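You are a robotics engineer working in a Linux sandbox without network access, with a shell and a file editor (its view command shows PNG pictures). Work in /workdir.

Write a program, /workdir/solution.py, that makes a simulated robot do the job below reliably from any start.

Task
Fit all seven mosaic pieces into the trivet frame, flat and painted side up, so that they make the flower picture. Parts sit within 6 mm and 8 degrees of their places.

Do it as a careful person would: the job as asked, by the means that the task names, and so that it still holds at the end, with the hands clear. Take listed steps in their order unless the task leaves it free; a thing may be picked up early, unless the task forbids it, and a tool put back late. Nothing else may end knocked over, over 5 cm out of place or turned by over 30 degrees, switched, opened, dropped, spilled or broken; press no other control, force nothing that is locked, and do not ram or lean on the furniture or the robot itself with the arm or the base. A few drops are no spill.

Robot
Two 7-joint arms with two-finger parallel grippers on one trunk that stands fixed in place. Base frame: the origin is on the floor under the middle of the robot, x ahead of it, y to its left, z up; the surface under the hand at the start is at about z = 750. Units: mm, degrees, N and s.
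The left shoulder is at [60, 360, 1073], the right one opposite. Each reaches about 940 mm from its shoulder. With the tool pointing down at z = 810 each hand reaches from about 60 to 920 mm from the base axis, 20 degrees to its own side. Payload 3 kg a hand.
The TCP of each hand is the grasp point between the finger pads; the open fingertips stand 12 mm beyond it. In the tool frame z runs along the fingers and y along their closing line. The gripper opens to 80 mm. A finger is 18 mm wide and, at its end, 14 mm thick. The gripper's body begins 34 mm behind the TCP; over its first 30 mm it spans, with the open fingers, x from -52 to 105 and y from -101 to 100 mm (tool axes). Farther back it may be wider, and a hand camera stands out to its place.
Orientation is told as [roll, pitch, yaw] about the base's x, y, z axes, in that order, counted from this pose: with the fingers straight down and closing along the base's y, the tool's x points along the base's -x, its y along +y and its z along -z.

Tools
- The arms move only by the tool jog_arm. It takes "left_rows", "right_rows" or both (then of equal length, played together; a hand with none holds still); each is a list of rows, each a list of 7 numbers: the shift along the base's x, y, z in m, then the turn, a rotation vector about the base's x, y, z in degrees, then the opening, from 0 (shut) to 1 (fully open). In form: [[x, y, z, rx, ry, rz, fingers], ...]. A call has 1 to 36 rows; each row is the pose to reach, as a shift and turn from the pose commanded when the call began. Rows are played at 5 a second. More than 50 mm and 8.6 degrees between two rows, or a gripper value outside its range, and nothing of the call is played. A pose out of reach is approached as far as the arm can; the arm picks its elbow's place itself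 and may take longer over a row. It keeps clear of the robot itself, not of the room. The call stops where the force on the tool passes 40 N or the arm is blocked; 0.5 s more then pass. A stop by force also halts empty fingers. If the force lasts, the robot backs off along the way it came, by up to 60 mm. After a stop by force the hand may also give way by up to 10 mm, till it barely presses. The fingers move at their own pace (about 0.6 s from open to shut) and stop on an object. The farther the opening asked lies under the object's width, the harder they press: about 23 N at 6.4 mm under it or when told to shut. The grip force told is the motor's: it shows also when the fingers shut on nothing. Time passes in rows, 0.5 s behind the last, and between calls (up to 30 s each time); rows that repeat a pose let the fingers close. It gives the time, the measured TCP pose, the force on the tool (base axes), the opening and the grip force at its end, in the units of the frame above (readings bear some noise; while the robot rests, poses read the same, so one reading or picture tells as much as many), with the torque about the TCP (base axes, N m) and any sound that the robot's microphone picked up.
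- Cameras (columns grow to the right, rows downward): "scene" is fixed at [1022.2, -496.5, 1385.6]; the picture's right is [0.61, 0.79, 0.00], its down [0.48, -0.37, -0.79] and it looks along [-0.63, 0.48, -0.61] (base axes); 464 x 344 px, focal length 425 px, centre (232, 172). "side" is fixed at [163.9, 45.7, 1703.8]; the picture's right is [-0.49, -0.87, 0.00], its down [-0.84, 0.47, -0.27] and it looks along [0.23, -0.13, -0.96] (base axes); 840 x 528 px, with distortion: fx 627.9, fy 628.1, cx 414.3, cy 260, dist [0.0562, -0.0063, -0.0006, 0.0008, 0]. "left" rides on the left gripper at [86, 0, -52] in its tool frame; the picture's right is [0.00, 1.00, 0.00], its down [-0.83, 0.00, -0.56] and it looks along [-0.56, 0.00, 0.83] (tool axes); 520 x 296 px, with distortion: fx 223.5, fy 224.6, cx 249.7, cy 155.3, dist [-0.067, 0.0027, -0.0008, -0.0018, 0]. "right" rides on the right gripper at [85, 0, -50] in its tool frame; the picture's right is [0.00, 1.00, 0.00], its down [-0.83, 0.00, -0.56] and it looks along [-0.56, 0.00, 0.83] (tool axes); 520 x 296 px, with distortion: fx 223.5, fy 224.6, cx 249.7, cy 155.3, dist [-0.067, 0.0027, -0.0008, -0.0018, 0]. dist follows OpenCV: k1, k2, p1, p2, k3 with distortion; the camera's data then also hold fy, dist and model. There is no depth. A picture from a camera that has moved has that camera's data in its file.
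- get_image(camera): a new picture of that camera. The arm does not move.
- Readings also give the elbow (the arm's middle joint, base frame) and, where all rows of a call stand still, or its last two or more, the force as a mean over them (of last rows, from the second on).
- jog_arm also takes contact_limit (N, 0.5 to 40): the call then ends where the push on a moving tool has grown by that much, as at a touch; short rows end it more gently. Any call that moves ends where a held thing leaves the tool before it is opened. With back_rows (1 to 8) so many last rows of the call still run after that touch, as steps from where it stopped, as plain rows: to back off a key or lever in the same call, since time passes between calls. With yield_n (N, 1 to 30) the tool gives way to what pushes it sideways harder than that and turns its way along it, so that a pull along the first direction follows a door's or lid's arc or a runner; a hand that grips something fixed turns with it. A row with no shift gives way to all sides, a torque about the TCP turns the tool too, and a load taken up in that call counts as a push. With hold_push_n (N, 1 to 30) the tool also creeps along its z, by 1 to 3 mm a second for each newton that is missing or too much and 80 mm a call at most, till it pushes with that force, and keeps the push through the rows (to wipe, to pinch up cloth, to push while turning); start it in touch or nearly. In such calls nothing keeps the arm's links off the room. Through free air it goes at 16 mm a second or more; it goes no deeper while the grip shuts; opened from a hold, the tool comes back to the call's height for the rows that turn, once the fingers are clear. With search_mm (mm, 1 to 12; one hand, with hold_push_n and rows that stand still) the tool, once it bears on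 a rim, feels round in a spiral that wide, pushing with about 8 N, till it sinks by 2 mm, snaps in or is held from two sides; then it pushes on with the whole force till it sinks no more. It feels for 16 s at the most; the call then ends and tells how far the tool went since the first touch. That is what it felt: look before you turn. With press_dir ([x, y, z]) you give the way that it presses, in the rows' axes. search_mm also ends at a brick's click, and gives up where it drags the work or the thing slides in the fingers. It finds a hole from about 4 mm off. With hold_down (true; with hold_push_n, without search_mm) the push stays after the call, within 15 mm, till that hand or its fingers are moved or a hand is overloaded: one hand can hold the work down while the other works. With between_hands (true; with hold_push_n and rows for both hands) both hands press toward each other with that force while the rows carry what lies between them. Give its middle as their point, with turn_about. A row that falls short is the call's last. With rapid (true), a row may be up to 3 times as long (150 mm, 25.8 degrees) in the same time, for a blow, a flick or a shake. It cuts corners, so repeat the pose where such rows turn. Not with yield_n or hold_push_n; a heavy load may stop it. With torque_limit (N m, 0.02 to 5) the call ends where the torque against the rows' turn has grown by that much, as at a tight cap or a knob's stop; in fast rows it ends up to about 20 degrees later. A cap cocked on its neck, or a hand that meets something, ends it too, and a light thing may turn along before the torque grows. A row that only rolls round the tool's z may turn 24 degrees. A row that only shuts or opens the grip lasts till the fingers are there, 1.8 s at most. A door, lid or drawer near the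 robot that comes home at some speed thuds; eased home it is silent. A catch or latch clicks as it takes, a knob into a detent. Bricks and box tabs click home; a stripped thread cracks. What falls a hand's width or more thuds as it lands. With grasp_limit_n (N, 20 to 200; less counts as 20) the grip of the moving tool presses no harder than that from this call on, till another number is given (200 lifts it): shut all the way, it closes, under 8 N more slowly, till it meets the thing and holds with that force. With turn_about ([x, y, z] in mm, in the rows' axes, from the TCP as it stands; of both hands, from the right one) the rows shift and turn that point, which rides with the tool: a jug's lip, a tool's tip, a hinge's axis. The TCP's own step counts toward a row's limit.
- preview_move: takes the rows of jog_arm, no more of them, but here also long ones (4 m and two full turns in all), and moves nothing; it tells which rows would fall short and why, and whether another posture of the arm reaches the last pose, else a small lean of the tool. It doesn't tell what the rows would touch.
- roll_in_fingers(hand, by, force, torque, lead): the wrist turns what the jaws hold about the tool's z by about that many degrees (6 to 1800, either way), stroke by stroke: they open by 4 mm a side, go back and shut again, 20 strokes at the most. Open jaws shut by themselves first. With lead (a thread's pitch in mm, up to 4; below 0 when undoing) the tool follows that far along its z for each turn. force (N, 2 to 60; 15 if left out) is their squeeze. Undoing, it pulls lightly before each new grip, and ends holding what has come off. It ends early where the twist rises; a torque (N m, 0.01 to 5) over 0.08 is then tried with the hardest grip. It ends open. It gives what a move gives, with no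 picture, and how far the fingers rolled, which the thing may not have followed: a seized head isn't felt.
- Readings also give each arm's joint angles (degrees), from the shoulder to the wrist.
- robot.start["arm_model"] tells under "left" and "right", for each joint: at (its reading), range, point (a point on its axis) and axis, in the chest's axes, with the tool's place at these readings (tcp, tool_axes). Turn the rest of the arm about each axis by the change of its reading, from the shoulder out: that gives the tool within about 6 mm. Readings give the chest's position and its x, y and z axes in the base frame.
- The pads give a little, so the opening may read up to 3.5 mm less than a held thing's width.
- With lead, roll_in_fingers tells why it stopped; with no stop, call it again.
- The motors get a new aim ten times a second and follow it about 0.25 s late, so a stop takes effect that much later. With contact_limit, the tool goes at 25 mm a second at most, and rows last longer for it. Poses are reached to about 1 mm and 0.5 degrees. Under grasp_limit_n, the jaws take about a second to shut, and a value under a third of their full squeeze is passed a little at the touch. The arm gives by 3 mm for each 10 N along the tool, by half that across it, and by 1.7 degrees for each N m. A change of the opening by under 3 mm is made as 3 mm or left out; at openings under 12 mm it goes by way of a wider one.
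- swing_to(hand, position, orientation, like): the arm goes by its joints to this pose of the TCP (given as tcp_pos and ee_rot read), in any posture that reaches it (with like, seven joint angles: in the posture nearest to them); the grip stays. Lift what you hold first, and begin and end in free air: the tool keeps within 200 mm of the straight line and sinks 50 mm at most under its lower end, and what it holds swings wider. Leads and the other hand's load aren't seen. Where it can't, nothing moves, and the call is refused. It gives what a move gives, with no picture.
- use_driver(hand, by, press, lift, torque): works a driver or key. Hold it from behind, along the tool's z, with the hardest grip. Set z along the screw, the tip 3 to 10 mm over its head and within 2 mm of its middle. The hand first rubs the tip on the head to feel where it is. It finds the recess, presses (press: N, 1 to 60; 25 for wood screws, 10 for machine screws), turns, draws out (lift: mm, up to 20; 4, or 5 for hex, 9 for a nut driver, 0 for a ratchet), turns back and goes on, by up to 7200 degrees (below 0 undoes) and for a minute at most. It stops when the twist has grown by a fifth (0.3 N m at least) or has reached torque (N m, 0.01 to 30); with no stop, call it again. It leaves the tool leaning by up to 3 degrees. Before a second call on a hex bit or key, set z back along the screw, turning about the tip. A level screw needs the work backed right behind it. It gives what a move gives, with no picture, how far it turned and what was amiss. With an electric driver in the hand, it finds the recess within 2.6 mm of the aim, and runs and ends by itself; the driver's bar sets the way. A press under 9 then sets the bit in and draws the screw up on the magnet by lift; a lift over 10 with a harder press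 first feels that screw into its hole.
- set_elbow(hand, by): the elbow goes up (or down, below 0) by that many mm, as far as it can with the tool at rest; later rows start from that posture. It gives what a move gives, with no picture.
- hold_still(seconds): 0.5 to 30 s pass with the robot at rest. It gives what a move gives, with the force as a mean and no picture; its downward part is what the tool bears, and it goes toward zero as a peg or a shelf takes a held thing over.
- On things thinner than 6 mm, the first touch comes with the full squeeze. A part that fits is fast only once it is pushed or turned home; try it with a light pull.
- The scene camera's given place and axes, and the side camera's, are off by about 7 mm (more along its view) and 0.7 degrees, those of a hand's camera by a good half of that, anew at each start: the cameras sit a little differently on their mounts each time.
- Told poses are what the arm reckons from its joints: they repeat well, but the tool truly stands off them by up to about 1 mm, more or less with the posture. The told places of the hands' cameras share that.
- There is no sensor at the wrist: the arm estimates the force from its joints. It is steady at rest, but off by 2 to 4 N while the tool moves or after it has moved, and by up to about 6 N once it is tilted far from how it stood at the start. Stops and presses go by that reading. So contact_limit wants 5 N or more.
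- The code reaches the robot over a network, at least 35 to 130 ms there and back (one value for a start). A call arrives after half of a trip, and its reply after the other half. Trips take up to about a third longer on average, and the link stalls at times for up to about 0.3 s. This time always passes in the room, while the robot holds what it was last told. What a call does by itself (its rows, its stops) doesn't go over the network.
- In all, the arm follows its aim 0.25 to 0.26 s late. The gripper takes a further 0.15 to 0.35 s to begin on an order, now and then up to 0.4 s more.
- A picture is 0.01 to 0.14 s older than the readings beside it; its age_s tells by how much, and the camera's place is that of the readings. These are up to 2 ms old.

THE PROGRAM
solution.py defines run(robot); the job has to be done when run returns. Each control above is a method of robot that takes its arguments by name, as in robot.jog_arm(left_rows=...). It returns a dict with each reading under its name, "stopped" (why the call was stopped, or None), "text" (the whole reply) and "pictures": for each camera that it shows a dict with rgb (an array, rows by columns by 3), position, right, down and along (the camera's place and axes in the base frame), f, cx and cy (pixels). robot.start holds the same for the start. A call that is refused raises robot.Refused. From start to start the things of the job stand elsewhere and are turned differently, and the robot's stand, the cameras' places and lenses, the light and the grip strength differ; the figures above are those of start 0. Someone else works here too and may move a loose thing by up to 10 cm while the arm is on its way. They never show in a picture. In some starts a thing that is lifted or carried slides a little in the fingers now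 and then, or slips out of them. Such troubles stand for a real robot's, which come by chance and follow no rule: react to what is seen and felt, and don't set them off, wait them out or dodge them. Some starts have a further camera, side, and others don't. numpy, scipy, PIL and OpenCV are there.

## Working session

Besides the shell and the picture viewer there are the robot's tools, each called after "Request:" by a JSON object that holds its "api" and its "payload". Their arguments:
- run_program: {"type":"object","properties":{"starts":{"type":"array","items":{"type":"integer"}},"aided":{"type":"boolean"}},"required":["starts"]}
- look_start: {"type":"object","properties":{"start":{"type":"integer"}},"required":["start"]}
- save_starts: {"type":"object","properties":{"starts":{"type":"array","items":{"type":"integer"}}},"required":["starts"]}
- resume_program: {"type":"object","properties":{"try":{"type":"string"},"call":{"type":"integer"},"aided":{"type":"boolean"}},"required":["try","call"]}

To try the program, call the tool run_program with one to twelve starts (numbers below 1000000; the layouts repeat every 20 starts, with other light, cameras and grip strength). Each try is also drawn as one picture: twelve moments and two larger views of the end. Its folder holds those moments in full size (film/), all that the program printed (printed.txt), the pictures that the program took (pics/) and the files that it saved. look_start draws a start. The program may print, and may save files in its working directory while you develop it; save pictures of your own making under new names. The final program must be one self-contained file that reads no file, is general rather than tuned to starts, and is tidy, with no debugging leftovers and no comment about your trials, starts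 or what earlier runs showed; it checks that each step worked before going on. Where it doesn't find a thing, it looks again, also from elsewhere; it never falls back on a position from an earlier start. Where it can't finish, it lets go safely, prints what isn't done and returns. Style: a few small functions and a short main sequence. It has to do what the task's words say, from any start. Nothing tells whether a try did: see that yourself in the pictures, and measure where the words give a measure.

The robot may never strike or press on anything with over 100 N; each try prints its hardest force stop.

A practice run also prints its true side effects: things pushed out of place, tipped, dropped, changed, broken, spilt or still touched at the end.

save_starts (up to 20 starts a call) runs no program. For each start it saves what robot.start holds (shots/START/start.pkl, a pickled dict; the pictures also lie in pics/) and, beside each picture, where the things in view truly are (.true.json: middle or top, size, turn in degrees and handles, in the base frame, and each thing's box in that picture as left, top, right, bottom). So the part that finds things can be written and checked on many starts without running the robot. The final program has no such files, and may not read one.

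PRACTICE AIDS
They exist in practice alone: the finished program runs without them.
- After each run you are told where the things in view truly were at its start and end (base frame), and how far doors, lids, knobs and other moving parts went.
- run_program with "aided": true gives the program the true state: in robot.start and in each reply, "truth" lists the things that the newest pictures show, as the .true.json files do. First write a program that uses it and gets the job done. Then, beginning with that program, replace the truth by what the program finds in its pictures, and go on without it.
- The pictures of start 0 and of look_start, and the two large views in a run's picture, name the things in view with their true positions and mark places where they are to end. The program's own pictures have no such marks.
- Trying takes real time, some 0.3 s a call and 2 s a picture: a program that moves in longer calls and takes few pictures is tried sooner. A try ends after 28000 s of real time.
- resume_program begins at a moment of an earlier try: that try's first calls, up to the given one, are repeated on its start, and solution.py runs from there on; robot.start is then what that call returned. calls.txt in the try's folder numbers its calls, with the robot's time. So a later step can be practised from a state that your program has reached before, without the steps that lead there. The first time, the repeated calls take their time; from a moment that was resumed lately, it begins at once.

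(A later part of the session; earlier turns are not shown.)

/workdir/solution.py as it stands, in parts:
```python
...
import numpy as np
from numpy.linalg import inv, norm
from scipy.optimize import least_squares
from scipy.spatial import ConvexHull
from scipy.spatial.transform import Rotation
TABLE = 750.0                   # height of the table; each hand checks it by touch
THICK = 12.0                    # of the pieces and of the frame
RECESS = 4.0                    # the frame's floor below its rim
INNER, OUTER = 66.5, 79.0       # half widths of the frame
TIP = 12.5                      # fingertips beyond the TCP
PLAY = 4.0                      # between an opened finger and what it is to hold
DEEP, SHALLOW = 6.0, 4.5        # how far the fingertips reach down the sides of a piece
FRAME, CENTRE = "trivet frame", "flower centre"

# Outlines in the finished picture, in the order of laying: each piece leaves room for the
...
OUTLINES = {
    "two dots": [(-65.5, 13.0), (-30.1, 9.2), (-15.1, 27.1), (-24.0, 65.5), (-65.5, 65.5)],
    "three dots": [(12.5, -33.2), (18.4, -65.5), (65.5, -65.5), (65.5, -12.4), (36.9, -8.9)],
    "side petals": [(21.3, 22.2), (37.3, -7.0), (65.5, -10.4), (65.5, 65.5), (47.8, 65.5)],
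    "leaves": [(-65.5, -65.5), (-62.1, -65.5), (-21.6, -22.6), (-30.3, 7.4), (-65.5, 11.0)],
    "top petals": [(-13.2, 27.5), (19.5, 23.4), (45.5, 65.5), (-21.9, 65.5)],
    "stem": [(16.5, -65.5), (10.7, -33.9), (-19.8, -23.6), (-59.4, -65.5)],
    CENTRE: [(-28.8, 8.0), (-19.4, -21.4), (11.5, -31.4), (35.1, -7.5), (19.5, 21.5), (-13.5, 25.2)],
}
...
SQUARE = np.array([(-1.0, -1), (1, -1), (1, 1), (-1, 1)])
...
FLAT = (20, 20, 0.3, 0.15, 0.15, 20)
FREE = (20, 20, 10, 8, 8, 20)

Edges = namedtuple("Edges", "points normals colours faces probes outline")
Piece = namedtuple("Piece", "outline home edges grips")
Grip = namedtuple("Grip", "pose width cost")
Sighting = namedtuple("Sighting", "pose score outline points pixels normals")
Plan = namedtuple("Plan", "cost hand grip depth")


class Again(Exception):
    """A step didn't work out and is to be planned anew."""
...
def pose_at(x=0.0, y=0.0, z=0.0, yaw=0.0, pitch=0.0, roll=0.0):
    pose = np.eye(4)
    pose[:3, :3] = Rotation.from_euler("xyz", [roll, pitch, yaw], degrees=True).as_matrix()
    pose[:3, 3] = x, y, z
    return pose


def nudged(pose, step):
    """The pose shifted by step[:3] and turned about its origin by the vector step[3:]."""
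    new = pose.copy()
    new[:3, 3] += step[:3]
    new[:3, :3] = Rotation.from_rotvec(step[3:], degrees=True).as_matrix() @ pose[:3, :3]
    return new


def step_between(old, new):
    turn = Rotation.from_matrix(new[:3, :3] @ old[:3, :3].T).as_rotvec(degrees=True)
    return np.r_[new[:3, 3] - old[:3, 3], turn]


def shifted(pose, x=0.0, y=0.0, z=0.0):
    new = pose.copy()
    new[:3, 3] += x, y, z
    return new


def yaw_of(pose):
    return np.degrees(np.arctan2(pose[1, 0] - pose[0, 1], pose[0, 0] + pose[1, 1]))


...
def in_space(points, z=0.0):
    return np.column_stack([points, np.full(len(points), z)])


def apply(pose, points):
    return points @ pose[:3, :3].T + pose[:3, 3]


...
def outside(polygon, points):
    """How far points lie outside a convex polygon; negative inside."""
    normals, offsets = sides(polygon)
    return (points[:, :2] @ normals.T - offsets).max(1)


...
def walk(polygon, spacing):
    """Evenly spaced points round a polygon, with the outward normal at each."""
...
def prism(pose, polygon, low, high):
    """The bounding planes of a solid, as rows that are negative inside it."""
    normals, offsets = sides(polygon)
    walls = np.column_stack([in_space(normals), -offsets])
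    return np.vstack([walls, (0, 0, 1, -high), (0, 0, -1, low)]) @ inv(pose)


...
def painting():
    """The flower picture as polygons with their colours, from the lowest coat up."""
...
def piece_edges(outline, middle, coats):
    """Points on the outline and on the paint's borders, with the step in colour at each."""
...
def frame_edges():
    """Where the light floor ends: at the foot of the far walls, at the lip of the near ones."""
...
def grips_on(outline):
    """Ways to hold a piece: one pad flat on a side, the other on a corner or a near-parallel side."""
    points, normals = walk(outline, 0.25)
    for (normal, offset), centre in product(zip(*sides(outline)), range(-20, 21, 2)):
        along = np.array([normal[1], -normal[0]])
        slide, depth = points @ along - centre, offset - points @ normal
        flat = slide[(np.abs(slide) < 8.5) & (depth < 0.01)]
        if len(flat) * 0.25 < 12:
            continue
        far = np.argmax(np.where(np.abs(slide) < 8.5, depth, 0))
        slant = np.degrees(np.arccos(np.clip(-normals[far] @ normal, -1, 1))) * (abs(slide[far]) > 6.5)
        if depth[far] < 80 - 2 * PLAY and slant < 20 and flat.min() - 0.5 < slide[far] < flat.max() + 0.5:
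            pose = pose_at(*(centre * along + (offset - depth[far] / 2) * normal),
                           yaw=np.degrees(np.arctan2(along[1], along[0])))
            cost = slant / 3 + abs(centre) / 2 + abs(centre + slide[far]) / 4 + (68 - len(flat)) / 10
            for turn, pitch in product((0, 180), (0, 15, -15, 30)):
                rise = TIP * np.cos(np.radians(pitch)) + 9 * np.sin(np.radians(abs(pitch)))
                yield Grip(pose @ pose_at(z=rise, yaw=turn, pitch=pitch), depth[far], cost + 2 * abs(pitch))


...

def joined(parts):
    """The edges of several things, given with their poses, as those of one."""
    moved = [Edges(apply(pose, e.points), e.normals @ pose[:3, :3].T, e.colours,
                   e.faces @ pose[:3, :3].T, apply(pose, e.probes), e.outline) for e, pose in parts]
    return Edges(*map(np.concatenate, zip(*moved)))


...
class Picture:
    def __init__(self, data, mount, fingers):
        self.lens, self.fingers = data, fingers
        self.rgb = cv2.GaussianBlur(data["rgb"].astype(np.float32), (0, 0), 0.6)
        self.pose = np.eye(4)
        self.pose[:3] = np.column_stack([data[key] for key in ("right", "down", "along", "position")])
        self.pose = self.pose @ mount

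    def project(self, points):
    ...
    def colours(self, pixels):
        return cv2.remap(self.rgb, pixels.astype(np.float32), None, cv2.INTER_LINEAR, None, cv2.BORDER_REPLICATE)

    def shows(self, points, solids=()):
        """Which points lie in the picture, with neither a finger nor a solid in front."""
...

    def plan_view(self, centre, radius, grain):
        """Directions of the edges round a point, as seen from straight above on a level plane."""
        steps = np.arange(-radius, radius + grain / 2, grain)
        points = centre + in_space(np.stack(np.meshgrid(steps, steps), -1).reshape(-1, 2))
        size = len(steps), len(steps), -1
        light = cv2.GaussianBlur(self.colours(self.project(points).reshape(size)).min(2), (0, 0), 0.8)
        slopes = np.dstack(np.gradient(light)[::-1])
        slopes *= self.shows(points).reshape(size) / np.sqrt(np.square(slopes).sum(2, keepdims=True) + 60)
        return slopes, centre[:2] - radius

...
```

```bash
cd /workdir && cat > /tmp/a.py <<'E'
import sys;sys.path.insert(0,'/workdir')
import pickle,json,numpy as np
for s in range(20):
    st=pickle.load(open(f'shots/{s}/start.pkl','rb'))
    L=json.load(open(f'shots/{s}/pics/000_scene.true.json'))['things']
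    u=[u for u in L if 'trivet' in u['name']][0]
    print(s,st['chest position'],u['centre'],u['yaw'],st['left_tcp_pos'],st['right_tcp_pos'],st['left_ee_rot'])
print(st.keys());print(st['pictures']['left'].keys());print(st['arm_model']['left'])
E
python /tmp/a.py; cat runs/004_start9/printed.txt | head -60; cat runs/004_start9/calls.txt | head -30
```

```text
0 [-0.1, 0.1, 1073.0] [592.0, 1.0, 756.0] -88.0 [618.1, 197.6, 1022.1] [538.3, -308.7, 1071.5] [0.0, -0.1, -0.1]
1 [0.0, -0.1, 1073.0] [727.0, 6.0, 756.0] -154.0 [615.0, 252.6, 1087.3] [511.1, -152.4, 999.3] [0.0, 0.1, -0.1]
2 [0.1, 0.1, 1073.1] [706.0, 103.0, 756.0] -93.0 [481.1, 182.2, 988.2] [588.9, -313.0, 1062.4] [0.0, 0.0, 0.0]
3 [-0.2, -0.0, 1073.1] [692.0, 177.0, 756.0] -95.0 [532.2, 304.5, 992.8] [588.8, -162.3, 1032.0] [0.0, 0.0, 0.0]
4 [-0.0, -0.2, 1073.1] [607.0, 55.0, 756.0] 3.0 [515.4, 174.1, 1059.7] [536.4, -217.3, 1009.2] [0.0, 0.0, -0.1]
5 [-0.1, 0.1, 1072.9] [751.0, 68.0, 756.0] -9.0 [518.0, 252.3, 1040.4] [568.3, -288.0, 1039.2] [0.0, 0.0, -0.1]
6 [-0.2, 0.1, 1073.1] [692.0, 21.0, 756.0] -170.0 [611.3, 211.3, 1031.3] [545.9, -270.5, 1071.4] [0.0, 0.0, 0.0]
7 [-0.0, 0.1, 1072.9] [779.0, 43.0, 756.0] -97.0 [589.6, 179.4, 1030.1] [499.5, -285.2, 1029.2] [0.0, 0.0, -0.1]
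8 [-0.1, 0.0, 1073.0] [664.0, 126.0, 756.0] -94.0 [559.3, 283.1, 1027.1] [530.2, -129.8, 1044.3] [0.1, 0.1, 0.0]
9 [0.1, -0.1, 1072.9] [819.0, -85.0, 756.0] 106.0 [480.1, 70.7, 1042.4] [446.2, -329.6, 1006.9] [0.0, 0.1, 0.0]
10 [0.0, 0.1, 1072.9] [748.0, -9.0, 756.0] 13.0 [622.1, 277.0, 1016.3] [575.1, -233.5, 1031.3] [0.0, 0.0, 0.0]
11 [-0.0, -0.2, 1073.0] [707.0, -23.0, 756.0] -4.0 [479.7, 72.4, 1044.5] [495.4, -359.6, 992.7] [0.0, 0.0, 0.0]
12 [-0.1, -0.0, 1073.0] [606.0, -47.0, 756.0] -76.0 [630.1, 124.0, 1018.3] [521.0, -266.5, 1041.8] [0.0, 0.0, 0.0]
13 [-0.2, 0.1, 1073.0] [644.0, 103.0, 756.0] -93.0 [616.5, 297.3, 1022.2] [565.0, -150.4, 1033.7] [0.0, 0.0, 0.0]
14 [-0.0, 0.0, 1073.0] [736.0, -1.0, 756.0] -91.0 [532.9, 142.6, 1056.2] [580.0, -318.6, 1062.2] [0.0, 0.1, -0.1]
15 [-0.1, 0.1, 1072.8] [794.0, 76.0, 756.0] -89.0 [530.7, 214.5, 993.8] [501.8, -233.2, 1037.5] [0.0, -0.1, -0.1]
16 [-0.0, -0.1, 1073.0] [684.0, 42.0, 756.0] -88.0 [531.1, 198.3, 1070.8] [468.3, -295.0, 1059.1] [0.0, 0.0, 0.0]
17 [0.1, 0.1, 1073.1] [634.0, 118.0, 756.0] -84.0 [672.9, 161.2, 1095.0] [468.6, -215.2, 1048.9] [0.0, 0.1, 0.0]
18 [0.1, -0.0, 1073.1] [696.0, 167.0, 756.0] 101.0 [454.2, 288.5, 1074.9] [521.9, -128.0, 1012.2] [0.1, 0.0, -0.1]
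19 [-0.1, -0.1, 1073.1] [627.0, 0.0, 756.0] -98.0 [579.3, 206.8, 995.8] [594.4, -289.5, 1016.6] [0.0, 0.1, 0.0]
dict_keys(['stopped', 'text', 'clock', 'left_tcp_pos', 'left_ee_rot', 'left_contact_force', 'left_wrist_torque', 'left_width', 'left_gripper_force', 'left_joint angles', 'left_elbow', 'right_tcp_pos', 'right_ee_rot', 'right_contact_force', 'right_wrist_torque', 'right_width', 'right_gripper_force', 'right_joint angles', 'right_elbow', 'chest position', 'chest axes', 'pictures', 'arm_model'])
dict_keys(['position', 'right', 'down', 'along', 'f', 'cx', 'cy', 'fy', 'dist', 'model', 'age_s', 'rgb'])
{'at': [11.11, 3.99, 5.36, 125.35, -0.41, 50.73, 16.7], 'range': [[-164.0, 164.0], [-99.0, 99.0], [-164.0, 164.0], [6.0, 174.0], [-164.0, 164.0], [-33.0, 179.0], [-209.0, 119.0]], 'point': [[60.0, 360.0, 0.0], [60.0, 360.0, 0.0], [81.6, 355.8, 315.2], [160.5, 332.4, 309.5], [495.2, 232.3, 130.0], [495.2, 232.3, 130.0], [579.3, 207.0, 22.9]], 'axis': [[0.0, 0.0, -1.0], [0.1927, 0.9813, 0.0], [-0.0682, 0.0134, -0.9976], [0.2833, 0.959, -0.0065], [-0.7407, 0.2231, 0.6337], [0.2876, 0.9577, -0.001], [0.0011, 0.0007, 1.0]], 'slides': [False, False, False, False, False, False, False], 'tcp': [579.2, 206.9, -77.1], 'tool_axes': [[-1.0, 0.0003, 0.0011], [0.0003, 1.0, -0.0007], [-0.0011, -0.0007, -1.0]]}
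clock: 3.0
left_tcp_pos: [480.2, 70.7, 1042.4]
left_ee_rot: [0.0, 0.1, 0.0]
left_contact_force: [1.2, -0.3, -1.2]
left_mean force: [0.77, -0.27, -0.54]
left_wrist_torque: [0.07, 0.11, -0.05]
left_width: 79.9
left_gripper_force: 0.1
left_joint angles: [26.6, -4.6, 7.8, 128.3, 0.8, 56.3, 34.0]
left_elbow: [105.0, 324.9, 1394.9]
right_tcp_pos: [717.7, -121.5, 819.9]
right_ee_rot: [0.0, 0.0, 0.0]
right_contact_force: [1.1, -2.0, 1.5]
right_mean force: [1.44, -1.36, 1.19]
right_wrist_torque: [0.14, 0.14, -0.11]
right_width: 79.9
right_gripper_force: 0.0
right_joint angles: [12.7, 45.1, 8.6, 90.0, -8.5, 45.4, 24.7]
right_elbow: [332.0, -286.0, 1237.8]
right joints allow a turn about the tool's z of: [110.0, -260.0]
chest position: [0.1, -0.1, 1072.9]
chest axes: [[1.0, 0.0001, 0.0], [-0.0001, 1.0, 0.0], [0.0, 0.0, 1.0]]
770 every row is in reach ['stopped', 'text', 'every row is in reach', 'truth', 'pictures']
780 every row is in reach ['stopped', 'text', 'every row is in reach', 'truth', 'pictures']
790 every row is in reach ['stopped', 'text', 'every row is in reach', 'truth', 'pictures']
795 every row is in reach ['stopped', 'text', 'every row is in reach', 'truth', 'pictures']
800 every row is in reach ['stopped', 'text', 'every row is in reach', 'truth', 'pictures']
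805 every row is in reach ['stopped', 'text', 'every row is in reach', 'truth', 'pictures']
810 right hand would fall short: row 1 (row 1: the arm is stretched; short by 7.0 mm and 0.0 degrees; no clear posture reaches the last pose from here; it does with the tool turned by [21.0, -21.0, 0.0] degrees about the base axes) ['stopped', 'text', 'right hand would fall short', 'truth', 'pictures']
820 right hand would fall short: row 1 (row 1: the arm is stretched; short by 17.0 mm and 0.0 degrees; no clear posture reaches the last pose from here; it does with the tool turned by [21.0, -21.0, 0.0] degrees about the base axes) ['stopped', 'text', 'right hand would fall short', 'truth', 'pictures']
(750, array([ 765.1, -104.5,  790. ])) 4.8 [764.5, -104.5, 790.0] [0.0, 0.0, 0.0] F [1.4, -1.7, -1.3] [1.76, -1.33, -1.29] w 79.9 0.1 None [14.4, 57.7, 7.8, 71.4, -8.5, 51.4, 23.9]
(770, array([783.9, -97.7, 790. ])) 5.9 [784.0, -97.9, 790.3] [0.0, 0.0, 0.0] F [-1.0, -0.7, -0.6] [-0.36, -0.5, -0.65] w 79.9 0.0 None [15.1, 62.8, 7.7, 61.8, -8.3, 55.8, 23.3]
(780, array([793.3, -94.3, 790. ])) 7.1 [793.3, -94.0, 790.0] [0.0, 0.0, 0.0] F [-1.9, -0.7, -1.0] [-1.97, -0.73, -0.79] w 79.9 0.0 None [15.6, 65.9, 7.6, 56.0, -8.1, 58.5, 23.0]
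(790, array([802.8, -90.9, 790. ])) 8.3 [802.9, -91.1, 790.2] [0.0, 0.0, 0.0] F [-0.2, 0.7, -1.6] [-0.32, 0.47, -1.41] w 79.9 0.0 None [16.1, 69.6, 7.5, 49.0, -8.0, 61.8, 22.6]
(795, array([807.5, -89.2, 790. ])) 9.4 [807.5, -89.5, 790.0] [0.0, 0.0, 0.0] F [-1.6, 1.0, -1.5] [-1.31, 1.16, -1.32] w 79.9 0.0 None [16.5, 72.1, 7.5, 44.3, -7.9, 63.9, 22.3]
(800, array([812.2, -87.5, 790. ])) 10.6 [812.0, -87.7, 790.0] [0.0, 0.0, 0.0] F [-2.3, 0.6, -1.3] [-2.15, 0.58, -1.17] w 79.9 0.0 None [17.0, 75.2, 7.4, 38.6, -7.8, 66.5, 22.0]
floor 14.2 [790.0, -95.1, 770.9] [0.1, 0.0, 0.0] F [-0.9, 0.0, -1.0] None w 0.0 23.5 stopped in row 9 (right hand): the force on the tool changed by as much as was asked; the commanded pose now lies on the row's line, as far along as the tool got [15.7, 67.0, 7.4, 56.8, -8.0, 56.5, 23.0]
clock: 14.2
left_tcp_pos: [480.1, 70.7, 1042.4]
left_ee_rot: [0.0, 0.1, 0.0]
left_contact_force: [1.8, 0.5, 0.7]
left_wrist_torque: [0.07, 0.12, -0.03]
left_width: 79.9
left_gripper_force: 0.0
left_joint angles: [26.6, -4.6, 7.8, 128.3, 0.8, 56.3, 34.0]
left_elbow: [104.8, 324.9, 1395.1]
right_tcp_pos: [790.0, -95.1, 770.9]
right_ee_rot: [0.1, 0.0, 0.0]
right_contact_force: [-0.9, 0.0, -1.0]
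right_wrist_torque: [-0.03, -0.1, 0.06]
right_width: 0.0
right_gripper_force: 23.5
right_joint angles: [15.7, 67.0, 7.4, 56.8, -8.0, 56.5, 23.0]
right_elbow: [368.0, -263.2, 1120.9]
right joints allow a turn about the tool's z of: [110.0, -240.0]
chest position: [0.1, -0.1, 1072.9]
chest axes: [[1.0, 0.0, 0.0], [0.0, 1.0, 0.0], [0.0, 0.0, 1.0]]
stopped in row 9 (right hand): the force on the tool changed by as much as was asked; the commanded pose now lies on the row's line, as far along as the tool got
h 15.2 [790.1, -95.2, 770.9] [0.2, 0.0, 0.0] F [-0.7, 0.2, -0.9] [-0.83, 0.18, -0.91] w 0.0 23.5 None [15.6, 67.1, 7.4, 56.8, -8.0, 56.5, 23.0]
table 21.0 [720.2, -169.8, 762.8] [0.1, 0.0, 0.0] F [-1.5, -0.9, -0.6] None w 0.0 23.3 stopped in row 7 (right hand): the force on the tool changed by as much as was asked; the commanded pose now lies on the row's line, as far along as the tool got [9.9, 49.6, 6.9, 91.7, -8.2, 39.2, 20.7]
1 3.0 s jog_arm
2 3.0 s preview_move
3 3.1 s preview_move
4 3.1 s preview_move
5 3.2 s preview_move
6 3.2 s preview_move
7 3.3 s preview_move
8 3.4 s preview_move
9 3.4 s preview_move
10 4.8 s jog_arm
11 5.9 s jog_arm
12 7.1 s jog_arm
13 8.3 s jog_arm
14 9.4 s jog_arm
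15 10.6 s jog_arm
16 11.8 s jog_arm
17 14.2 s jog_arm
18 15.2 s hold_still
19 16.4 s jog_arm
20 18.0 s jog_arm
21 19.1 s jog_arm
22 21.0 s jog_arm
23 22.1 s hold_still
24 23.3 s jog_arm
25 24.6 s jog_arm
26 24.8 s get_image
27 25.9 s jog_arm
28 26.0 s get_image
29 28.1 s jog_arm
30 29.1 s hold_still
```

```bash
cd /workdir && cp solution.py part1_backup.py && python - <<'E'
src=open('solution.py').read()

# ---- header
src=src.replace('''from numpy.linalg import inv, norm
from scipy.optimize''','''from numpy.linalg import inv, norm
from scipy import fft
from scipy.optimize''')
src=src.replace('''TIP = 12.5 ''','''TOP = TABLE + THICK
TIP = 12.5 ''')
src=src.replace('''FRAME, CENTRE = "trivet frame", "flower centre"
''','''REACH = 712.0                   # from a shoulder to its wrist, with a little in hand
FRAME = "trivet frame"
''')
src=src.replace('''    CENTRE: [(-28.8''','''    "flower centre": [(-28.8''')
src=src.replace('''Piece = namedtuple("Piece", "outline home edges grips")
Grip = namedtuple("Grip", "pose width cost")
''','''Grips = namedtuple("Grips", "poses widths costs")
Part = namedtuple("Part", "outline home edges grips")
''')
src=src.replace('''Plan = namedtuple("Plan", "cost hand grip depth")
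''','''Plan = namedtuple("Plan", "cost arm grip target")
''')
src=src.replace('''    return np.degrees(np.arctan2(pose[1, 0] - pose[0, 1], pose[0, 0] + pose[1, 1]))''',
'''    return np.degrees(np.arctan2(pose[..., 1, 0] - pose[..., 0, 1], pose[..., 0, 0] + pose[..., 1, 1]))''')
src=src.replace('''    return (points[:, :2] @ normals.T - offsets).max(1)''','''    return (points[..., :2] @ normals.T - offsets).max(-1)''')

a=src.index('            for turn, pitch in product((0, 180), (0, 15, -15, 30)):')
b=src.index('def joined(parts):')
src=src[:a]+'''            for turn, pitch, down in product((0, 180), (0, 15, -15, 30), (DEEP, SHALLOW)):
                rise = TIP * np.cos(np.radians(pitch)) + 9 * np.sin(np.radians(abs(pitch))) - down
                yield (pose @ pose_at(z=rise, yaw=turn, pitch=pitch), depth[far],
                       cost + 1.5 * abs(pitch) + 3 * (DEEP - down))


def rail_grips():
    """Ways to hold the frame, with one finger on each side of a rail."""
    for rail, slide, turn in product(range(0, 360, 90), (0, -25, 25), (0, 180)):
        pose = pose_at(yaw=rail) @ pose_at(slide, (INNER + OUTER) / 2, TIP - RECESS + 0.8, turn)
        yield pose, OUTER - INNER, abs(slide) / 10


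def stacked(grips):
    return Grips(*map(np.array, zip(*grips)))


def make_piece(corners):
    outline = np.array(corners)
    moments = cv2.moments(outline.astype(np.float32))
    middle = np.array([moments["m10"], moments["m01"]]) / moments["m00"]
    return Part(outline - middle, pose_at(*middle, THICK - RECESS), piece_edges(outline, middle, painting()),
                stacked(grips_on(outline - middle)))


PIECES = {name: make_piece(corners) for name, corners in OUTLINES.items()}
PARTS = {FRAME: Part(SQUARE * OUTER, None, frame_edges(), stacked(rail_grips())), **PIECES}


def footprint(name, pose):
    return apply(pose, in_space(PARTS[name].outline))[:, :2]


'''+src[b:]

a=src.index('    def plan_view(self')
src=src[:a]+'''    def plan_view(self, centre, grain):
        """Directions of the edges round a point, as seen from straight above on a level plane."""
        steps = grain * (np.arange(CELLS) - CELLS // 2)
        points = centre + in_space(np.stack(np.meshgrid(steps, steps), -1).reshape(-1, 2))
        light = self.colours(self.project(points).reshape(CELLS, CELLS, 2)).min(2)
        down, across = np.gradient(cv2.GaussianBlur(light, (0, 0), 0.8))
        slopes = (across + 1j * down) / np.sqrt(across ** 2 + down ** 2 + 60)
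        return slopes * self.shows(points).reshape(CELLS, CELLS), points.reshape(CELLS, CELLS, 3)

    def search(self, edges, centre, radius):
        """The few level poses near centre, and at its height, that suit the picture best."""
        grain = np.clip(norm(self.pose[:3, 3] - centre) / 130, 1.2, 2.2)
        view, points = self.plan_view(centre + (0, 0, edges.points[:, 2].mean()), grain)
        spectrum, turns = fft.fft2(view.astype(np.complex64)), range(0, 360, 6)
        scores = np.array([fft.ifft2(spectrum * fft.fft2(stencil(edges, turn, grain)).conj()).real
                           for turn in turns])
        best = scores.max(0) * (norm((points - centre)[..., :2], axis=2) < radius)
        for _ in range(4):
            cell = np.unravel_index(best.argmax(), best.shape)
            yield pose_at(*points[cell][:2], centre[2], turns[scores[:, cell[0], cell[1]].argmax()])
            best[norm(points - points[cell], axis=2) < 8] = 0


def stencil(edges, turn, grain):
    """A shape's edge directions, dark to light, drawn as Picture.plan_view gives them."""
    turned = joined([(edges, pose_at(yaw=turn))])
    columns, rows = np.round(turned.points[:, :2] / grain).astype(int).T
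    drawn = np.zeros((CELLS, CELLS), np.complex64)
    np.add.at(drawn, (rows, columns), turned.normals @ (1, 1j, 0) * edges.colours.sum(1).clip(-1, 1))
    return drawn


def convincing(sighting):
    """Glare can wash the paint out, so the outline alone may be enough."""
    return sighting is not None and (sighting.score > 0.68 or sighting.outline > 0.8)


def merit(sighting):
    return sighting.score + sighting.outline if sighting else 0.0
'''
src=src.replace('''FREE = (20, 20, 10, 8, 8, 20)
''','''FREE = (20, 20, 10, 8, 8, 20)
CELLS = 256                     # along each side of a plan view
''')
src=src.replace('''        self.lens, self.fingers = data, fingers
        self.rgb = cv2.GaussianBlur(data["rgb"].astype(np.float32), (0, 0), 0.6)
        self.pose = np.eye(4)
        self.pose[:3] = np.column_stack([data[key] for key in ("right", "down", "along", "position")])
        self.pose = self.pose @ mount
''','''        self.lens, self.pose, self.fingers = data, pose, fingers
        self.rgb = cv2.GaussianBlur(data["rgb"].astype(np.float32), (0, 0), 0.6)
''').replace('def __init__(self, data, mount, fingers):','def __init__(self, data, pose, fingers):')
src+='''

# ---------------------------------------------------------------------------- the hands

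def hand_hull():
    """Points on the underside of the fingers and the body, and the way each moves as the jaws open."""
    tip = walk(SQUARE * (9, 7) + (0, 7), 3.2)[0]
    finger = np.vstack([in_space(tip, -TIP), in_space(tip * 1.05, 0.0)])
    body = in_space(np.array(list(product(range(-105, 53, 26), range(-100, 101, 25)))), 34.0)
    points = np.vstack([finger, finger * (1, -1, 1), body])
    return points, np.outer(np.repeat([0.5, -0.5, 0], [len(finger), len(finger), len(body)]), (0, 1, 0))


class Hand:
    """An arm with its gripper and its camera."""

    def __init__(self, robot, name, side):
        self.robot, self.name, self.side = robot, name, side
        self.shoulder = np.add(robot.start["chest position"], (60, 360 * side, 0))
        self.reading, self.opening = robot.start, 80.0
        self.height_error, self.mount = 0.0, np.eye(4)
        self.load = None            # the pose of what the fingers hold, counted from the TCP
        self.aim = self.pose()

    def pose(self):
        x, y, z = self.reading[self.name + "_tcp_pos"]
        return pose_at(x, y, z - self.height_error, *self.reading[self.name + "_ee_rot"][::-1])

    def width(self):
        return self.reading[self.name + "_width"]

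    def stretch(self, poses):
        """How far the arm has to reach from shoulder to wrist."""
        axis = poses[..., :3, 2]
        wrist = poses[..., :3, 3] + 207 * axis - self.shoulder
        along = (wrist * axis).sum(-1)
        return np.hypot(along, np.sqrt(np.square(wrist).sum(-1) - along ** 2) - 88)

    def twist(self, poses):
        """How far the last joint stands from the middle of its range."""
        bearing = np.arctan2(poses[..., 1, 3] - self.shoulder[1], poses[..., 0, 3] - self.shoulder[0])
        return (yaw_of(poses) - np.degrees(bearing) + 42 * self.side + 180) % 360 - 180

    def effort(self, poses):
        """Grows as the arm nears the end of its range, and is infinite beyond."""
        stretch, twist = self.stretch(poses), np.abs(self.twist(poses))
        within = (stretch < REACH) & (twist < 150) & (poses[..., 1, 3] * self.side > -200)
        return np.where(within, np.maximum(stretch - REACH + 40, 0) / 10 + np.maximum(twist - 110, 0) / 10, np.inf)

    def path(self, target, stride):
        """Poses on the straight way to the target, turning the way round that the wrist allows."""
        turn = yaw_of(target) - yaw_of(self.aim)
        turn += 360 * np.round((self.twist(target) - self.twist(self.aim) - turn) / 360)
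        first, last = (step_between(pose_at(yaw=yaw_of(pose)), pose) for pose in (self.aim, target))
        count = int(max(norm((last - first)[:3]) / stride, (abs(turn) + norm((last - first)[3:])) / 8)) + 1
        shares = [*np.linspace(0, 1, count + 1)[1:], 1]
        return [nudged(pose_at(yaw=yaw_of(self.aim) + share * turn), first + share * (last - first))
                for share in shares]

    def play(self, poses, **limits):
        """Runs through the poses and tells whether the hand got to the last."""
        steps = [step_between(self.aim, pose) for pose in poses]
        rows = [[*map(float, step[:3] / 1000), *map(float, step[3:]), float(self.opening / 80)] for step in steps]
        self.reading = self.robot.jog_arm(**{self.name + "_rows": rows}, **limits)
        error = step_between(poses[-1], self.pose())
        arrived = not self.reading["stopped"] and norm(error) < 3
        self.aim = nudged(poses[-1], 0.25 * error) if arrived else self.pose()
        return arrived

    def move(self, target, stride=40, **limits):
        poses = self.path(target, stride)
        return all(self.play(poses[at:at + 20], **limits) for at in range(0, len(poses), 20))

    def go(self, target, stride=40):
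        if not self.move(target, stride):
            raise Again(f"The {self.name} hand didn't get there: {self.reading['stopped'] or 'it fell short'}.")

    def ease(self, target):
        """Moves slowly till the target or a touch, and tells how far above the target it ended."""
        self.move(target, 3, contact_limit=6)
        return self.pose()[2, 3] - target[2, 3]

    def set_jaws(self, opening):
        self.opening = opening
        self.play([self.aim] * 5)

    def look(self):
        data = self.robot.get_image(camera=self.name)["pictures"][self.name]
        told = np.eye(4)
        told[:3] = np.column_stack([data[key] for key in ("right", "down", "along", "position")])
        fingers = [prism(self.pose(), SQUARE * (x, y) + (0, side * (self.width() / 2 + y - 1)), low, high)
                   for side in (-1, 1) for x, y, low, high in ((10, 9, -13, 8), (12, 15, 8, 45))]
        return Picture(data, shifted(told, z=-self.height_error) @ self.mount, fingers)

    def view(self, point, distance, yaw):
        """The pose from which the camera looks most steeply at the point, or None if out of reach."""
        for pitch in (20, 10, 0):
            pose = pose_at(*point, yaw, pitch) @ pose_at(86 - 0.563 * distance, 0, 0.826 * distance - 52)
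            if self.effort(pose) < np.inf:
                return pose
        return None

    def park(self):
        rest = pose_at(380, 430 * self.side, 1060)
        if norm(step_between(self.aim, rest)) > 10:
            self.go(rest)
'''
open('solution.py','w').write(src)
E
cat > runlib_survey.py <<'E'
def run(robot):
    import pickle
    L,R=Hand(robot,'left',1),Hand(robot,'right',-1)
    log=[]
    for h,o in((L,R),(R,L)):
        o.park()
        for x,y,yaw in((520,200,0),(740,200,0),(630,20,-50),(630,380,-50),(630,100,50)):
            p=h.view((x,y*h.side,TOP),290,yaw*h.side)
            if p is None: print('none',x,y,yaw);continue
            h.go(p);pic=h.look();print(h.name,p[:3,3].round(),step_between(p,h.pose()).round(1),(inv(h.pose())@pic.pose)[:3,3].round(2))
            log.append((h.name,(x,y*h.side),pic.lens,pic.pose,pic.fingers))
    pickle.dump(log,open('log.pkl','wb'))
E
cp solution.py part2.py; cat runlib_survey.py >> solution.py; time python -c "
from solution import *
for n,p in PARTS.items(): print(n,len(p.grips.costs),p.grips.costs.min().round(1))"
```

```text
trivet frame 24 0.0
two dots 1072 1.5
three dots 960 0.4
side petals 112 1.0
leaves 448 0.4
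top petals 672 0.2
stem 496 1.0
flower centre 1008 2.8
real	0m2.837s
user	0m1.829s
sys	0m1.039s
```

Request:
{"api": "run_program", "payload": {"starts": [29,41,55,62,77,80]}}

```text
start 29: the program ran to its end; ended at 35 s after 22 calls; force stops 0; side effects: none; picture: runs/007_start29/film.png
truly, at the start (base frame, mm): trivet frame middle [819.0, -85.0, 756.0], turned 106.0 degrees; mosaic piece middle [670.0, -339.0, 756.0], turned 113.0 degrees; mosaic piece middle [666.0, -215.0, 756.0], turned 0.0 degrees; mosaic piece middle [684.0, 186.0, 756.0], turned -7.0 degrees; mosaic piece middle [617.0, 92.0, 756.0], turned 168.0 degrees; mosaic piece middle [693.0, 80.0, 756.0], turned 171.0 degrees; mosaic piece middle [775.0, -309.0, 756.0], turned 89.0 degrees; mosaic piece middle [646.0, -94.0, 756.0], turned -140.0 degrees; new tea light middle [930.0, 60.0, 761.0], turned -90.0 degrees; new tea light middle [942.0, 115.0, 761.0], turned -90.0 degrees
truly, at the end (base frame, mm): trivet frame middle [819.0, -85.0, 756.0], turned 106.0 degrees; mosaic piece middle [670.0, -339.0, 756.0], turned 113.0 degrees; mosaic piece middle [666.0, -215.0, 756.0], turned 0.0 degrees; mosaic piece middle [684.0, 186.0, 756.0], turned -7.0 degrees; mosaic piece middle [617.0, 92.0, 756.0], turned 168.0 degrees; mosaic piece middle [693.0, 80.0, 756.0], turned 171.0 degrees; mosaic piece middle [775.0, -309.0, 756.0], turned 89.0 degrees; mosaic piece middle [646.0, -94.0, 756.0], turned -140.0 degrees; new tea light middle [930.0, 60.0, 761.0], turned -90.0 degrees; new tea light middle [942.0, 115.0, 761.0], turned -90.0 degrees; amber candle holder middle [1000.0, 0.0, 767.0], turned -90.0 degrees
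truly, parts that move: pink booklet cover turns from 0 (shut) to 178 (open) degrees: -0 at the start, -0 to -0 on the way, -0 at the end
left [512. 200. 965.] [-0.1  0.1 -0.4 -0.1 -0.3  0.2] [-8.655e+01  3.000e-02  5.218e+01]
left [732. 200. 965.] [-0.2  0.1 -0.5 -0.   0.1  0.1] [-86.48  -0.29  52.69]
left [625.  26. 965.] [ 0.3  0.1  0.3  0.1 -0.1  0. ] [-8.645e+01 -7.000e-02  5.229e+01]
left [625. 386. 965.] [-0.3  0.3 -0.1 -0.  -0.1 -0. ] [-8.615e+01  2.000e-02  5.219e+01]
left [625.  94. 965.] [ 0.1  0.3  0.4 -0.  -0.2 -0. ] [-86.56  -0.33  52.04]
right [ 512. -200.  965.] [ 0.1  0.  -0.1  0.   0.1  0. ] [-86.82  -0.8   51.61]
right [ 732. -200.  965.] [ 0.5 -0.1 -0.3  0.   0.1  0. ] [-87.06  -0.5   52.26]
right [625. -26. 965.] [ 0.1 -0.4  0.9  0.1 -0.2  0.1] [-86.9    0.39  51.62]
right [ 625. -386.  965.] [ 0.3  1.1  0.2  0.1 -0.2  0. ] [-8.719e+01  2.000e-02  5.151e+01]
right [625. -94. 965.] [-0.2 -0.9 -0.2  0.1 -0.1  0. ] [-86.53  -0.72  52.05]

start 41: the program ran to its end; ended at 34 s after 22 calls; force stops 0; side effects: none; picture: runs/007_start41/film.png
truly, at the start (base frame, mm): trivet frame middle [727.0, 6.0, 756.0], turned -154.0 degrees; mosaic piece middle [588.0, -301.0, 756.0], turned -24.0 degrees; mosaic piece middle [574.0, 138.0, 756.0], turned 98.0 degrees; mosaic piece middle [783.0, 275.0, 756.0], turned -25.0 degrees; mosaic piece middle [595.0, 214.0, 756.0], turned -76.0 degrees; mosaic piece middle [582.0, 304.0, 756.0], turned 0.0 degrees; mosaic piece middle [616.0, -196.0, 756.0], turned 140.0 degrees; mosaic piece middle [685.0, -302.0, 756.0], turned 85.0 degrees; new tea light middle [880.0, 160.0, 761.0], turned -90.0 degrees; new tea light middle [892.0, 215.0, 761.0], turned -90.0 degrees; lid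 middle [1055.0, -190.0, 969.0], turned -50.0 degrees; pink booklet cover middle [937.0, -360.0, 753.0], turned to -0.0 degrees (shut 0.0, open 178.0); pink booklet middle [937.0, -359.0, 751.0], turned -98.0 degrees
truly, at the end (base frame, mm): trivet frame middle [727.0, 6.0, 756.0], turned -154.0 degrees; mosaic piece middle [588.0, -301.0, 756.0], turned -24.0 degrees; mosaic piece middle [574.0, 138.0, 756.0], turned 98.0 degrees; mosaic piece middle [783.0, 275.0, 756.0], turned -25.0 degrees; mosaic piece middle [595.0, 214.0, 756.0], turned -76.0 degrees; mosaic piece middle [582.0, 304.0, 756.0], turned 0.0 degrees; mosaic piece middle [616.0, -196.0, 756.0], turned 140.0 degrees; mosaic piece middle [685.0, -302.0, 756.0], turned 85.0 degrees; new tea light middle [880.0, 160.0, 761.0], turned -90.0 degrees; amber candle holder middle [950.0, 100.0, 767.0], turned -90.0 degrees; lid middle [1055.0, -190.0, 969.0], turned -50.0 degrees
truly, parts that move: pink booklet cover turns from 0 (shut) to 178 (open) degrees: -0 at the start, -0 to -0 on the way, -0 at the end; lighter trigger slides from 0 (shut) to 8 (open) mm: -0 at the start, -0 to -0 on the way, -0 at the end
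left [512. 200. 965.] [ 0.3  0.2  0.4 -0.1 -0.2  0.1] [-8.662e+01 -8.000e-02  5.225e+01]
left [732. 200. 965.] [-0.4  0.6 -0.6 -0.1  0.1  0. ] [-86.75  -0.39  52.27]
left [625.  26. 965.] [-0.1  0.2 -0.1 -0.  -0.1  0.2] [-86.14   0.1   52.2 ]
left [625. 386. 965.] [-0.1 -0.5 -0.2  0.1 -0.1  0.1] [-86.39   0.34  52.2 ]
left [625.  94. 965.] [-0.4 -0.6 -0.4 -0.1  0.1  0. ] [-8.667e+01  2.000e-02  5.219e+01]
right [ 512. -200.  965.] [ 0.3  0.3 -0.3  0.  -0.1  0. ] [-87.43  -0.6   51.73]
right [ 732. -200.  965.] [-0.5 -0.5 -0.8  0.   0.   0. ] [-87.5   -0.1   52.12]
right [625. -26. 965.] [-0.2  0.3  0.3 -0.1 -0.1 -0.1] [-87.16   0.31  51.82]
right [ 625. -386.  965.] [ 0.3 -0.1  0.6 -0.1 -0.1 -0.1] [-87.03   0.37  51.44]
right [625. -94. 965.] [ 0.1  0.4 -0.2  0.   0.   0. ] [-86.47  -0.94  52.07]

start 55: the program ran to its end; ended at 35 s after 22 calls; force stops 0; side effects: none; picture: runs/007_start55/film.png
truly, at the start (base frame, mm): trivet frame middle [794.0, 76.0, 756.0], turned -89.0 degrees; mosaic piece middle [712.0, -172.0, 756.0], turned -171.0 degrees; mosaic piece middle [701.0, -65.0, 756.0], turned 58.0 degrees; mosaic piece middle [652.0, 120.0, 756.0], turned -129.0 degrees; mosaic piece middle [763.0, 234.0, 756.0], turned 172.0 degrees; mosaic piece middle [648.0, 216.0, 756.0], turned -78.0 degrees; mosaic piece middle [771.0, -288.0, 756.0], turned -39.0 degrees; mosaic piece middle [818.0, -69.0, 756.0], turned -120.0 degrees
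truly, at the end (base frame, mm): trivet frame middle [794.0, 76.0, 756.0], turned -89.0 degrees; mosaic piece middle [712.0, -172.0, 756.0], turned -171.0 degrees; mosaic piece middle [701.0, -65.0, 756.0], turned 58.0 degrees; mosaic piece middle [652.0, 120.0, 756.0], turned -129.0 degrees; mosaic piece middle [763.0, 234.0, 756.0], turned 172.0 degrees; mosaic piece middle [648.0, 216.0, 756.0], turned -78.0 degrees; mosaic piece middle [771.0, -288.0, 756.0], turned -39.0 degrees; mosaic piece middle [818.0, -69.0, 756.0], turned -120.0 degrees; new tea light middle [930.0, 160.0, 761.0], turned -90.0 degrees
truly, parts that move: pink booklet cover turns from 0 (shut) to 178 (open) degrees: -0 at the start, -0 to -0 on the way, -0 at the end
left [512. 200. 965.] [-0.   0.1  0.2 -0.1  0.1  0.2] [-8.636e+01  3.000e-02  5.209e+01]
left [732. 200. 965.] [-0.1  0.  -0.1 -0.1  0.1  0.2] [-8.676e+01 -7.000e-02  5.259e+01]
left [625.  26. 965.] [-0.4 -0.2  0.   0.3 -0.1 -0.3] [-86.31   0.21  52.  ]
left [625. 386. 965.] [ 0.   0.5  0.2  0.1  0.1 -0.2] [-85.94  -0.17  52.25]
left [625.  94. 965.] [-0.2 -0.2 -0.2  0.1  0.1  0. ] [-86.45   0.23  52.18]
right [ 512. -200.  965.] [ 0.2  0.5  0.3 -0.1 -0.1  0. ] [-85.54  -0.39  52.09]
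right [ 732. -200.  965.] [-0.  -0.5 -0.6 -0.1  0.   0. ] [-85.94  -0.29  52.79]
right [625. -26. 965.] [0.2 0.1 0.6 0.2 0.1 0. ] [-86.31  -0.82  51.71]
right [ 625. -386.  965.] [ 0.6 -0.1  0.   0.1  0.  -0. ] [-86.47  -0.59  51.86]
right [625. -94. 965.] [-0.2  0.4 -0.5  0.1  0.3  0.1] [-85.18   0.1   52.62]

start 62: the program ran to its end; ended at 33 s after 22 calls; force stops 0; side effects: none; picture: runs/007_start62/film.png
truly, at the start (base frame, mm): trivet frame middle [706.0, 103.0, 756.0], turned -93.0 degrees; mosaic piece middle [661.0, -146.0, 756.0], turned 69.0 degrees; mosaic piece middle [604.0, -284.0, 756.0], turned 43.0 degrees; mosaic piece middle [772.0, 239.0, 756.0], turned -174.0 degrees; mosaic piece middle [624.0, 262.0, 756.0], turned 60.0 degrees; mosaic piece middle [587.0, 356.0, 756.0], turned -40.0 degrees; mosaic piece middle [743.0, -283.0, 756.0], turned 125.0 degrees; mosaic piece middle [652.0, -51.0, 756.0], turned 172.0 degrees; new tea light middle [892.0, 265.0, 761.0], turned -90.0 degrees; new tea light middle [880.0, 210.0, 761.0], turned -90.0 degrees; pink booklet cover middle [937.0, -310.0, 753.0], turned to -0.0 degrees (shut 0.0, open 178.0); pink booklet middle [937.0, -309.0, 751.0], turned -98.0 degrees; ribbed modelling tool middle [912.0, -426.0, 754.0], turned -160.0 degrees
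truly, at the end (base frame, mm): trivet frame middle [706.0, 103.0, 756.0], turned -93.0 degrees; mosaic piece middle [661.0, -146.0, 756.0], turned 69.0 degrees; mosaic piece middle [604.0, -284.0, 756.0], turned 43.0 degrees; mosaic piece middle [772.0, 239.0, 756.0], turned -174.0 degrees; mosaic piece middle [624.0, 262.0, 756.0], turned 60.0 degrees; mosaic piece middle [587.0, 356.0, 756.0], turned -40.0 degrees; mosaic piece middle [743.0, -283.0, 756.0], turned 125.0 degrees; mosaic piece middle [652.0, -51.0, 756.0], turned 172.0 degrees; pink booklet cover middle [937.0, -310.0, 753.0], turned to -0.0 degrees (shut 0.0, open 178.0); pink booklet middle [937.0, -309.0, 751.0], turned -98.0 degrees; new tea light middle [880.0, 210.0, 761.0], turned -90.0 degrees; water bottle middle [1055.0, -140.0, 862.0], turned -50.0 degrees
truly, parts that move: pink booklet cover turns from 0 (shut) to 178 (open) degrees: -0 at the start, -0 to -0 on the way, -0 at the end; lighter trigger slides from 0 (shut) to 8 (open) mm: -0 at the start, -0 to -0 on the way, -0 at the end
left [512. 200. 965.] [-0.4 -0.3 -0.6  0.2  0.2  0. ] [-86.28   0.09  52.33]
left [732. 200. 965.] [-0.1  0.1 -0.4  0.2  0.2  0.1] [-86.3    0.    52.11]
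left [625.  26. 965.] [ 0.1  0.7  0.1 -0.4 -0.2  0. ] [-86.24   0.23  52.3 ]
left [625. 386. 965.] [ 0.4  0.2  0.4 -0.2 -0.1 -0.1] [-86.47  -0.1   51.98]
left [625.  94. 965.] [ 0.5 -0.4 -0.3  0.   0.2 -0.3] [-86.33   0.09  52.11]
right [ 512. -200.  965.] [ 0.2 -0.2 -0.3  0.1  0.2 -0. ] [-85.92  -0.51  52.24]
right [ 732. -200.  965.] [ 0.2  0.3 -1.  -0.1  0.   0. ] [-86.01  -0.79  52.98]
right [625. -26. 965.] [-0.3  0.2  0.5 -0.2  0.1  0.1] [-86.43  -0.77  51.95]
right [ 625. -386.  965.] [ 0.1 -0.7  0.2 -0.2  0.1 -0. ] [-86.26  -0.74  52.12]
right [625. -94. 965.] [ 0.4  0.2  0.  -0.1  0.  -0.2] [-85.83  -0.14  52.31]

start 77: the program ran to its end; ended at 33 s after 22 calls; force stops 0; side effects: none; picture: runs/007_start77/film.png
truly, at the start (base frame, mm): trivet frame middle [634.0, 118.0, 756.0], turned -84.0 degrees; mosaic piece middle [579.0, -266.0, 756.0], turned -126.0 degrees; mosaic piece middle [603.0, -103.0, 756.0], turned 99.0 degrees; mosaic piece middle [492.0, 104.0, 756.0], turned 81.0 degrees; mosaic piece middle [501.0, -155.0, 756.0], turned 82.0 degrees; mosaic piece middle [560.0, 287.0, 756.0], turned -114.0 degrees; mosaic piece middle [680.0, -237.0, 756.0], turned -103.0 degrees; mosaic piece middle [509.0, -54.0, 756.0], turned 147.0 degrees; new tea light middle [780.0, 160.0, 761.0], turned -90.0 degrees; new tea light middle [792.0, 215.0, 761.0], turned -90.0 degrees; amber candle holder middle [850.0, 100.0, 767.0], turned -90.0 degrees; candle snuffer middle [898.0, 261.0, 759.0], turned -90.0 degrees; pink booklet cover middle [837.0, -360.0, 753.0], turned to -0.0 degrees (shut 0.0, open 178.0); pink booklet middle [837.0, -359.0, 751.0], turned -98.0 degrees; lid middle [955.0, -190.0, 969.0], turned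 -50.0 degrees
truly, at the end (base frame, mm): trivet frame middle [634.0, 118.0, 756.0], turned -84.0 degrees; mosaic piece middle [579.0, -266.0, 756.0], turned -126.0 degrees; mosaic piece middle [603.0, -103.0, 756.0], turned 99.0 degrees; mosaic piece middle [492.0, 104.0, 756.0], turned 81.0 degrees; mosaic piece middle [501.0, -155.0, 756.0], turned 82.0 degrees; mosaic piece middle [560.0, 287.0, 756.0], turned -114.0 degrees; mosaic piece middle [680.0, -237.0, 756.0], turned -103.0 degrees; mosaic piece middle [509.0, -54.0, 756.0], turned 147.0 degrees; lid middle [955.0, -190.0, 969.0], turned -50.0 degrees; amber candle holder middle [850.0, 100.0, 767.0], turned -90.0 degrees; new tea light middle [780.0, 160.0, 761.0], turned -90.0 degrees; water bottle middle [955.0, -190.0, 862.0], turned -50.0 degrees; pink booklet cover middle [837.0, -360.0, 753.0], turned to -0.0 degrees (shut 0.0, open 178.0); pink booklet middle [837.0, -359.0, 751.0], turned -98.0 degrees; new tea light middle [792.0, 215.0, 761.0], turned -90.0 degrees; candle glass middle [920.0, -302.0, 780.0], turned -90.0 degrees
truly, parts that move: pink booklet cover turns from 0 (shut) to 178 (open) degrees: -0 at the start, -0 to -0 on the way, -0 at the end; lighter trigger slides from 0 (shut) to 8 (open) mm: -0 at the start, -0 to -0 on the way, -0 at the end
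left [512. 200. 965.] [-0.3  0.3 -0.1 -0.1  0.1  0. ] [-86.34  -0.29  52.32]
left [732. 200. 965.] [-0.   0.2 -0.7 -0.1  0.2  0.1] [-8.609e+01  2.000e-02  5.240e+01]
left [625.  26. 965.] [ 0.   0.   0.4 -0.1 -0.1 -0.1] [-86.26   0.31  52.15]
left [625. 386. 965.] [-0.9  0.   0.5 -0.1 -0.1 -0. ] [-86.25   0.34  51.95]
left [625.  94. 965.] [ 0.3 -0.5 -0.3 -0.   0.1 -0.1] [-8.620e+01  2.000e-02  5.237e+01]
right [ 512. -200.  965.] [ 0.1 -0.1 -0.3 -0.2  0.2 -0. ] [-86.3   -0.49  52.1 ]
right [ 732. -200.  965.] [ 0.3 -0.1 -0.5 -0.2  0.2 -0. ] [-86.34  -0.79  52.51]
right [625. -26. 965.] [-0.4 -0.   0.3  0.2 -0.1  0.2] [-86.71  -0.61  51.58]
right [ 625. -386.  965.] [ 0.1 -0.2 -0.6  0.2 -0.1  0.1] [-87.    -0.63  51.79]
right [625. -94. 965.] [ 0.1 -0.1  0.  -0.2 -0.1 -0.3] [-85.56  -0.45  52.2 ]

start 80: the program ran to its end; ended at 33 s after 22 calls; force stops 0; side effects: none; picture: runs/007_start80/film.png
truly, at the start (base frame, mm): trivet frame middle [592.0, 1.0, 756.0], turned -88.0 degrees; mosaic piece middle [418.0, -155.0, 756.0], turned -105.0 degrees; mosaic piece middle [497.0, -376.0, 756.0], turned -168.0 degrees; mosaic piece middle [633.0, 138.0, 756.0], turned 28.0 degrees; mosaic piece middle [470.0, 184.0, 756.0], turned -85.0 degrees; mosaic piece middle [452.0, 5.0, 756.0], turned 2.0 degrees; mosaic piece middle [583.0, -281.0, 756.0], turned -162.0 degrees; mosaic piece middle [588.0, -149.0, 756.0], turned 20.0 degrees; new tea light middle [730.0, 110.0, 761.0], turned -90.0 degrees; new tea light middle [742.0, 165.0, 761.0], turned -90.0 degrees; amber candle holder middle [800.0, 50.0, 767.0], turned -90.0 degrees; candle snuffer middle [848.0, 211.0, 759.0], turned -90.0 degrees; pink booklet cover middle [787.0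, -410.0, 753.0], turned to -0.0 degrees (shut 0.0, open 178.0); pink booklet middle [787.0, -409.0, 751.0], turned -98.0 degrees; ribbed modelling tool middle [761.0, -527.0, 754.0], turned -160.0 degrees
truly, at the end (base frame, mm): trivet frame middle [592.0, 1.0, 756.0], turned -88.0 degrees; mosaic piece middle [418.0, -155.0, 756.0], turned -105.0 degrees; mosaic piece middle [497.0, -376.0, 756.0], turned -168.0 degrees; mosaic piece middle [633.0, 138.0, 756.0], turned 28.0 degrees; mosaic piece middle [470.0, 184.0, 756.0], turned -85.0 degrees; mosaic piece middle [452.0, 5.0, 756.0], turned 2.0 degrees; mosaic piece middle [583.0, -281.0, 756.0], turned -162.0 degrees; mosaic piece middle [588.0, -149.0, 756.0], turned 20.0 degrees; amber candle holder middle [800.0, 50.0, 767.0], turned -90.0 degrees; new tea light middle [730.0, 110.0, 761.0], turned -90.0 degrees; lid middle [905.0, -240.0, 969.0], turned -50.0 degrees; water bottle middle [905.0, -240.0, 862.0], turned -50.0 degrees; new tea light middle [742.0, 165.0, 761.0], turned -90.0 degrees; candle snuffer middle [848.0, 211.0, 759.0], turned -90.0 degrees; candle glass middle [870.0, -352.0, 780.0], turned -90.0 degrees; tea light middle [869.0, -353.0, 765.0], turned -90.0 degrees
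truly, parts that move: pink booklet cover turns from 0 (shut) to 178 (open) degrees: -0 at the start, -0 to -0 on the way, -0 at the end; lighter trigger slides from 0 (shut) to 8 (open) mm: -0 at the start, -0 to -0 on the way, -0 at the end
left [512. 200. 965.] [-0.3 -0.2 -0.2  0.1  0.1 -0.1] [-88.17   0.28  51.22]
left [732. 200. 965.] [ 0.2  0.6 -0.6  0.1  0.1 -0.1] [-8.818e+01  8.000e-02  5.153e+01]
left [625.  26. 965.] [-0.6  0.1  0.3 -0.  -0.1  0.2] [-87.99   0.36  51.42]
left [625. 386. 965.] [-0.4 -0.1  0.3  0.1 -0.1  0.1] [-8.823e+01  8.000e-02  5.089e+01]
left [625.  94. 965.] [ 0.  -0.7 -0.2 -0.  -0.2  0.1] [-8.761e+01 -3.000e-02  5.103e+01]
right [ 512. -200.  965.] [-0.2  0.2 -0.3  0.   0.2  0. ] [-85.61  -0.8   52.25]
right [ 732. -200.  965.] [-0.1 -0.4 -0.5  0.1  0.2 -0. ] [-85.93  -0.71  52.56]
right [625. -26. 965.] [ 0.3  0.2  0.  -0.3 -0.2 -0.1] [-86.74  -0.97  52.06]
right [ 625. -386.  965.] [-0.1 -0.4  0.5  0.   0.   0. ] [-86.15  -0.85  51.76]
right [625. -94. 965.] [-0.4  0.4  0.2 -0.1  0.   0. ] [-85.18  -0.15  52.23]
```

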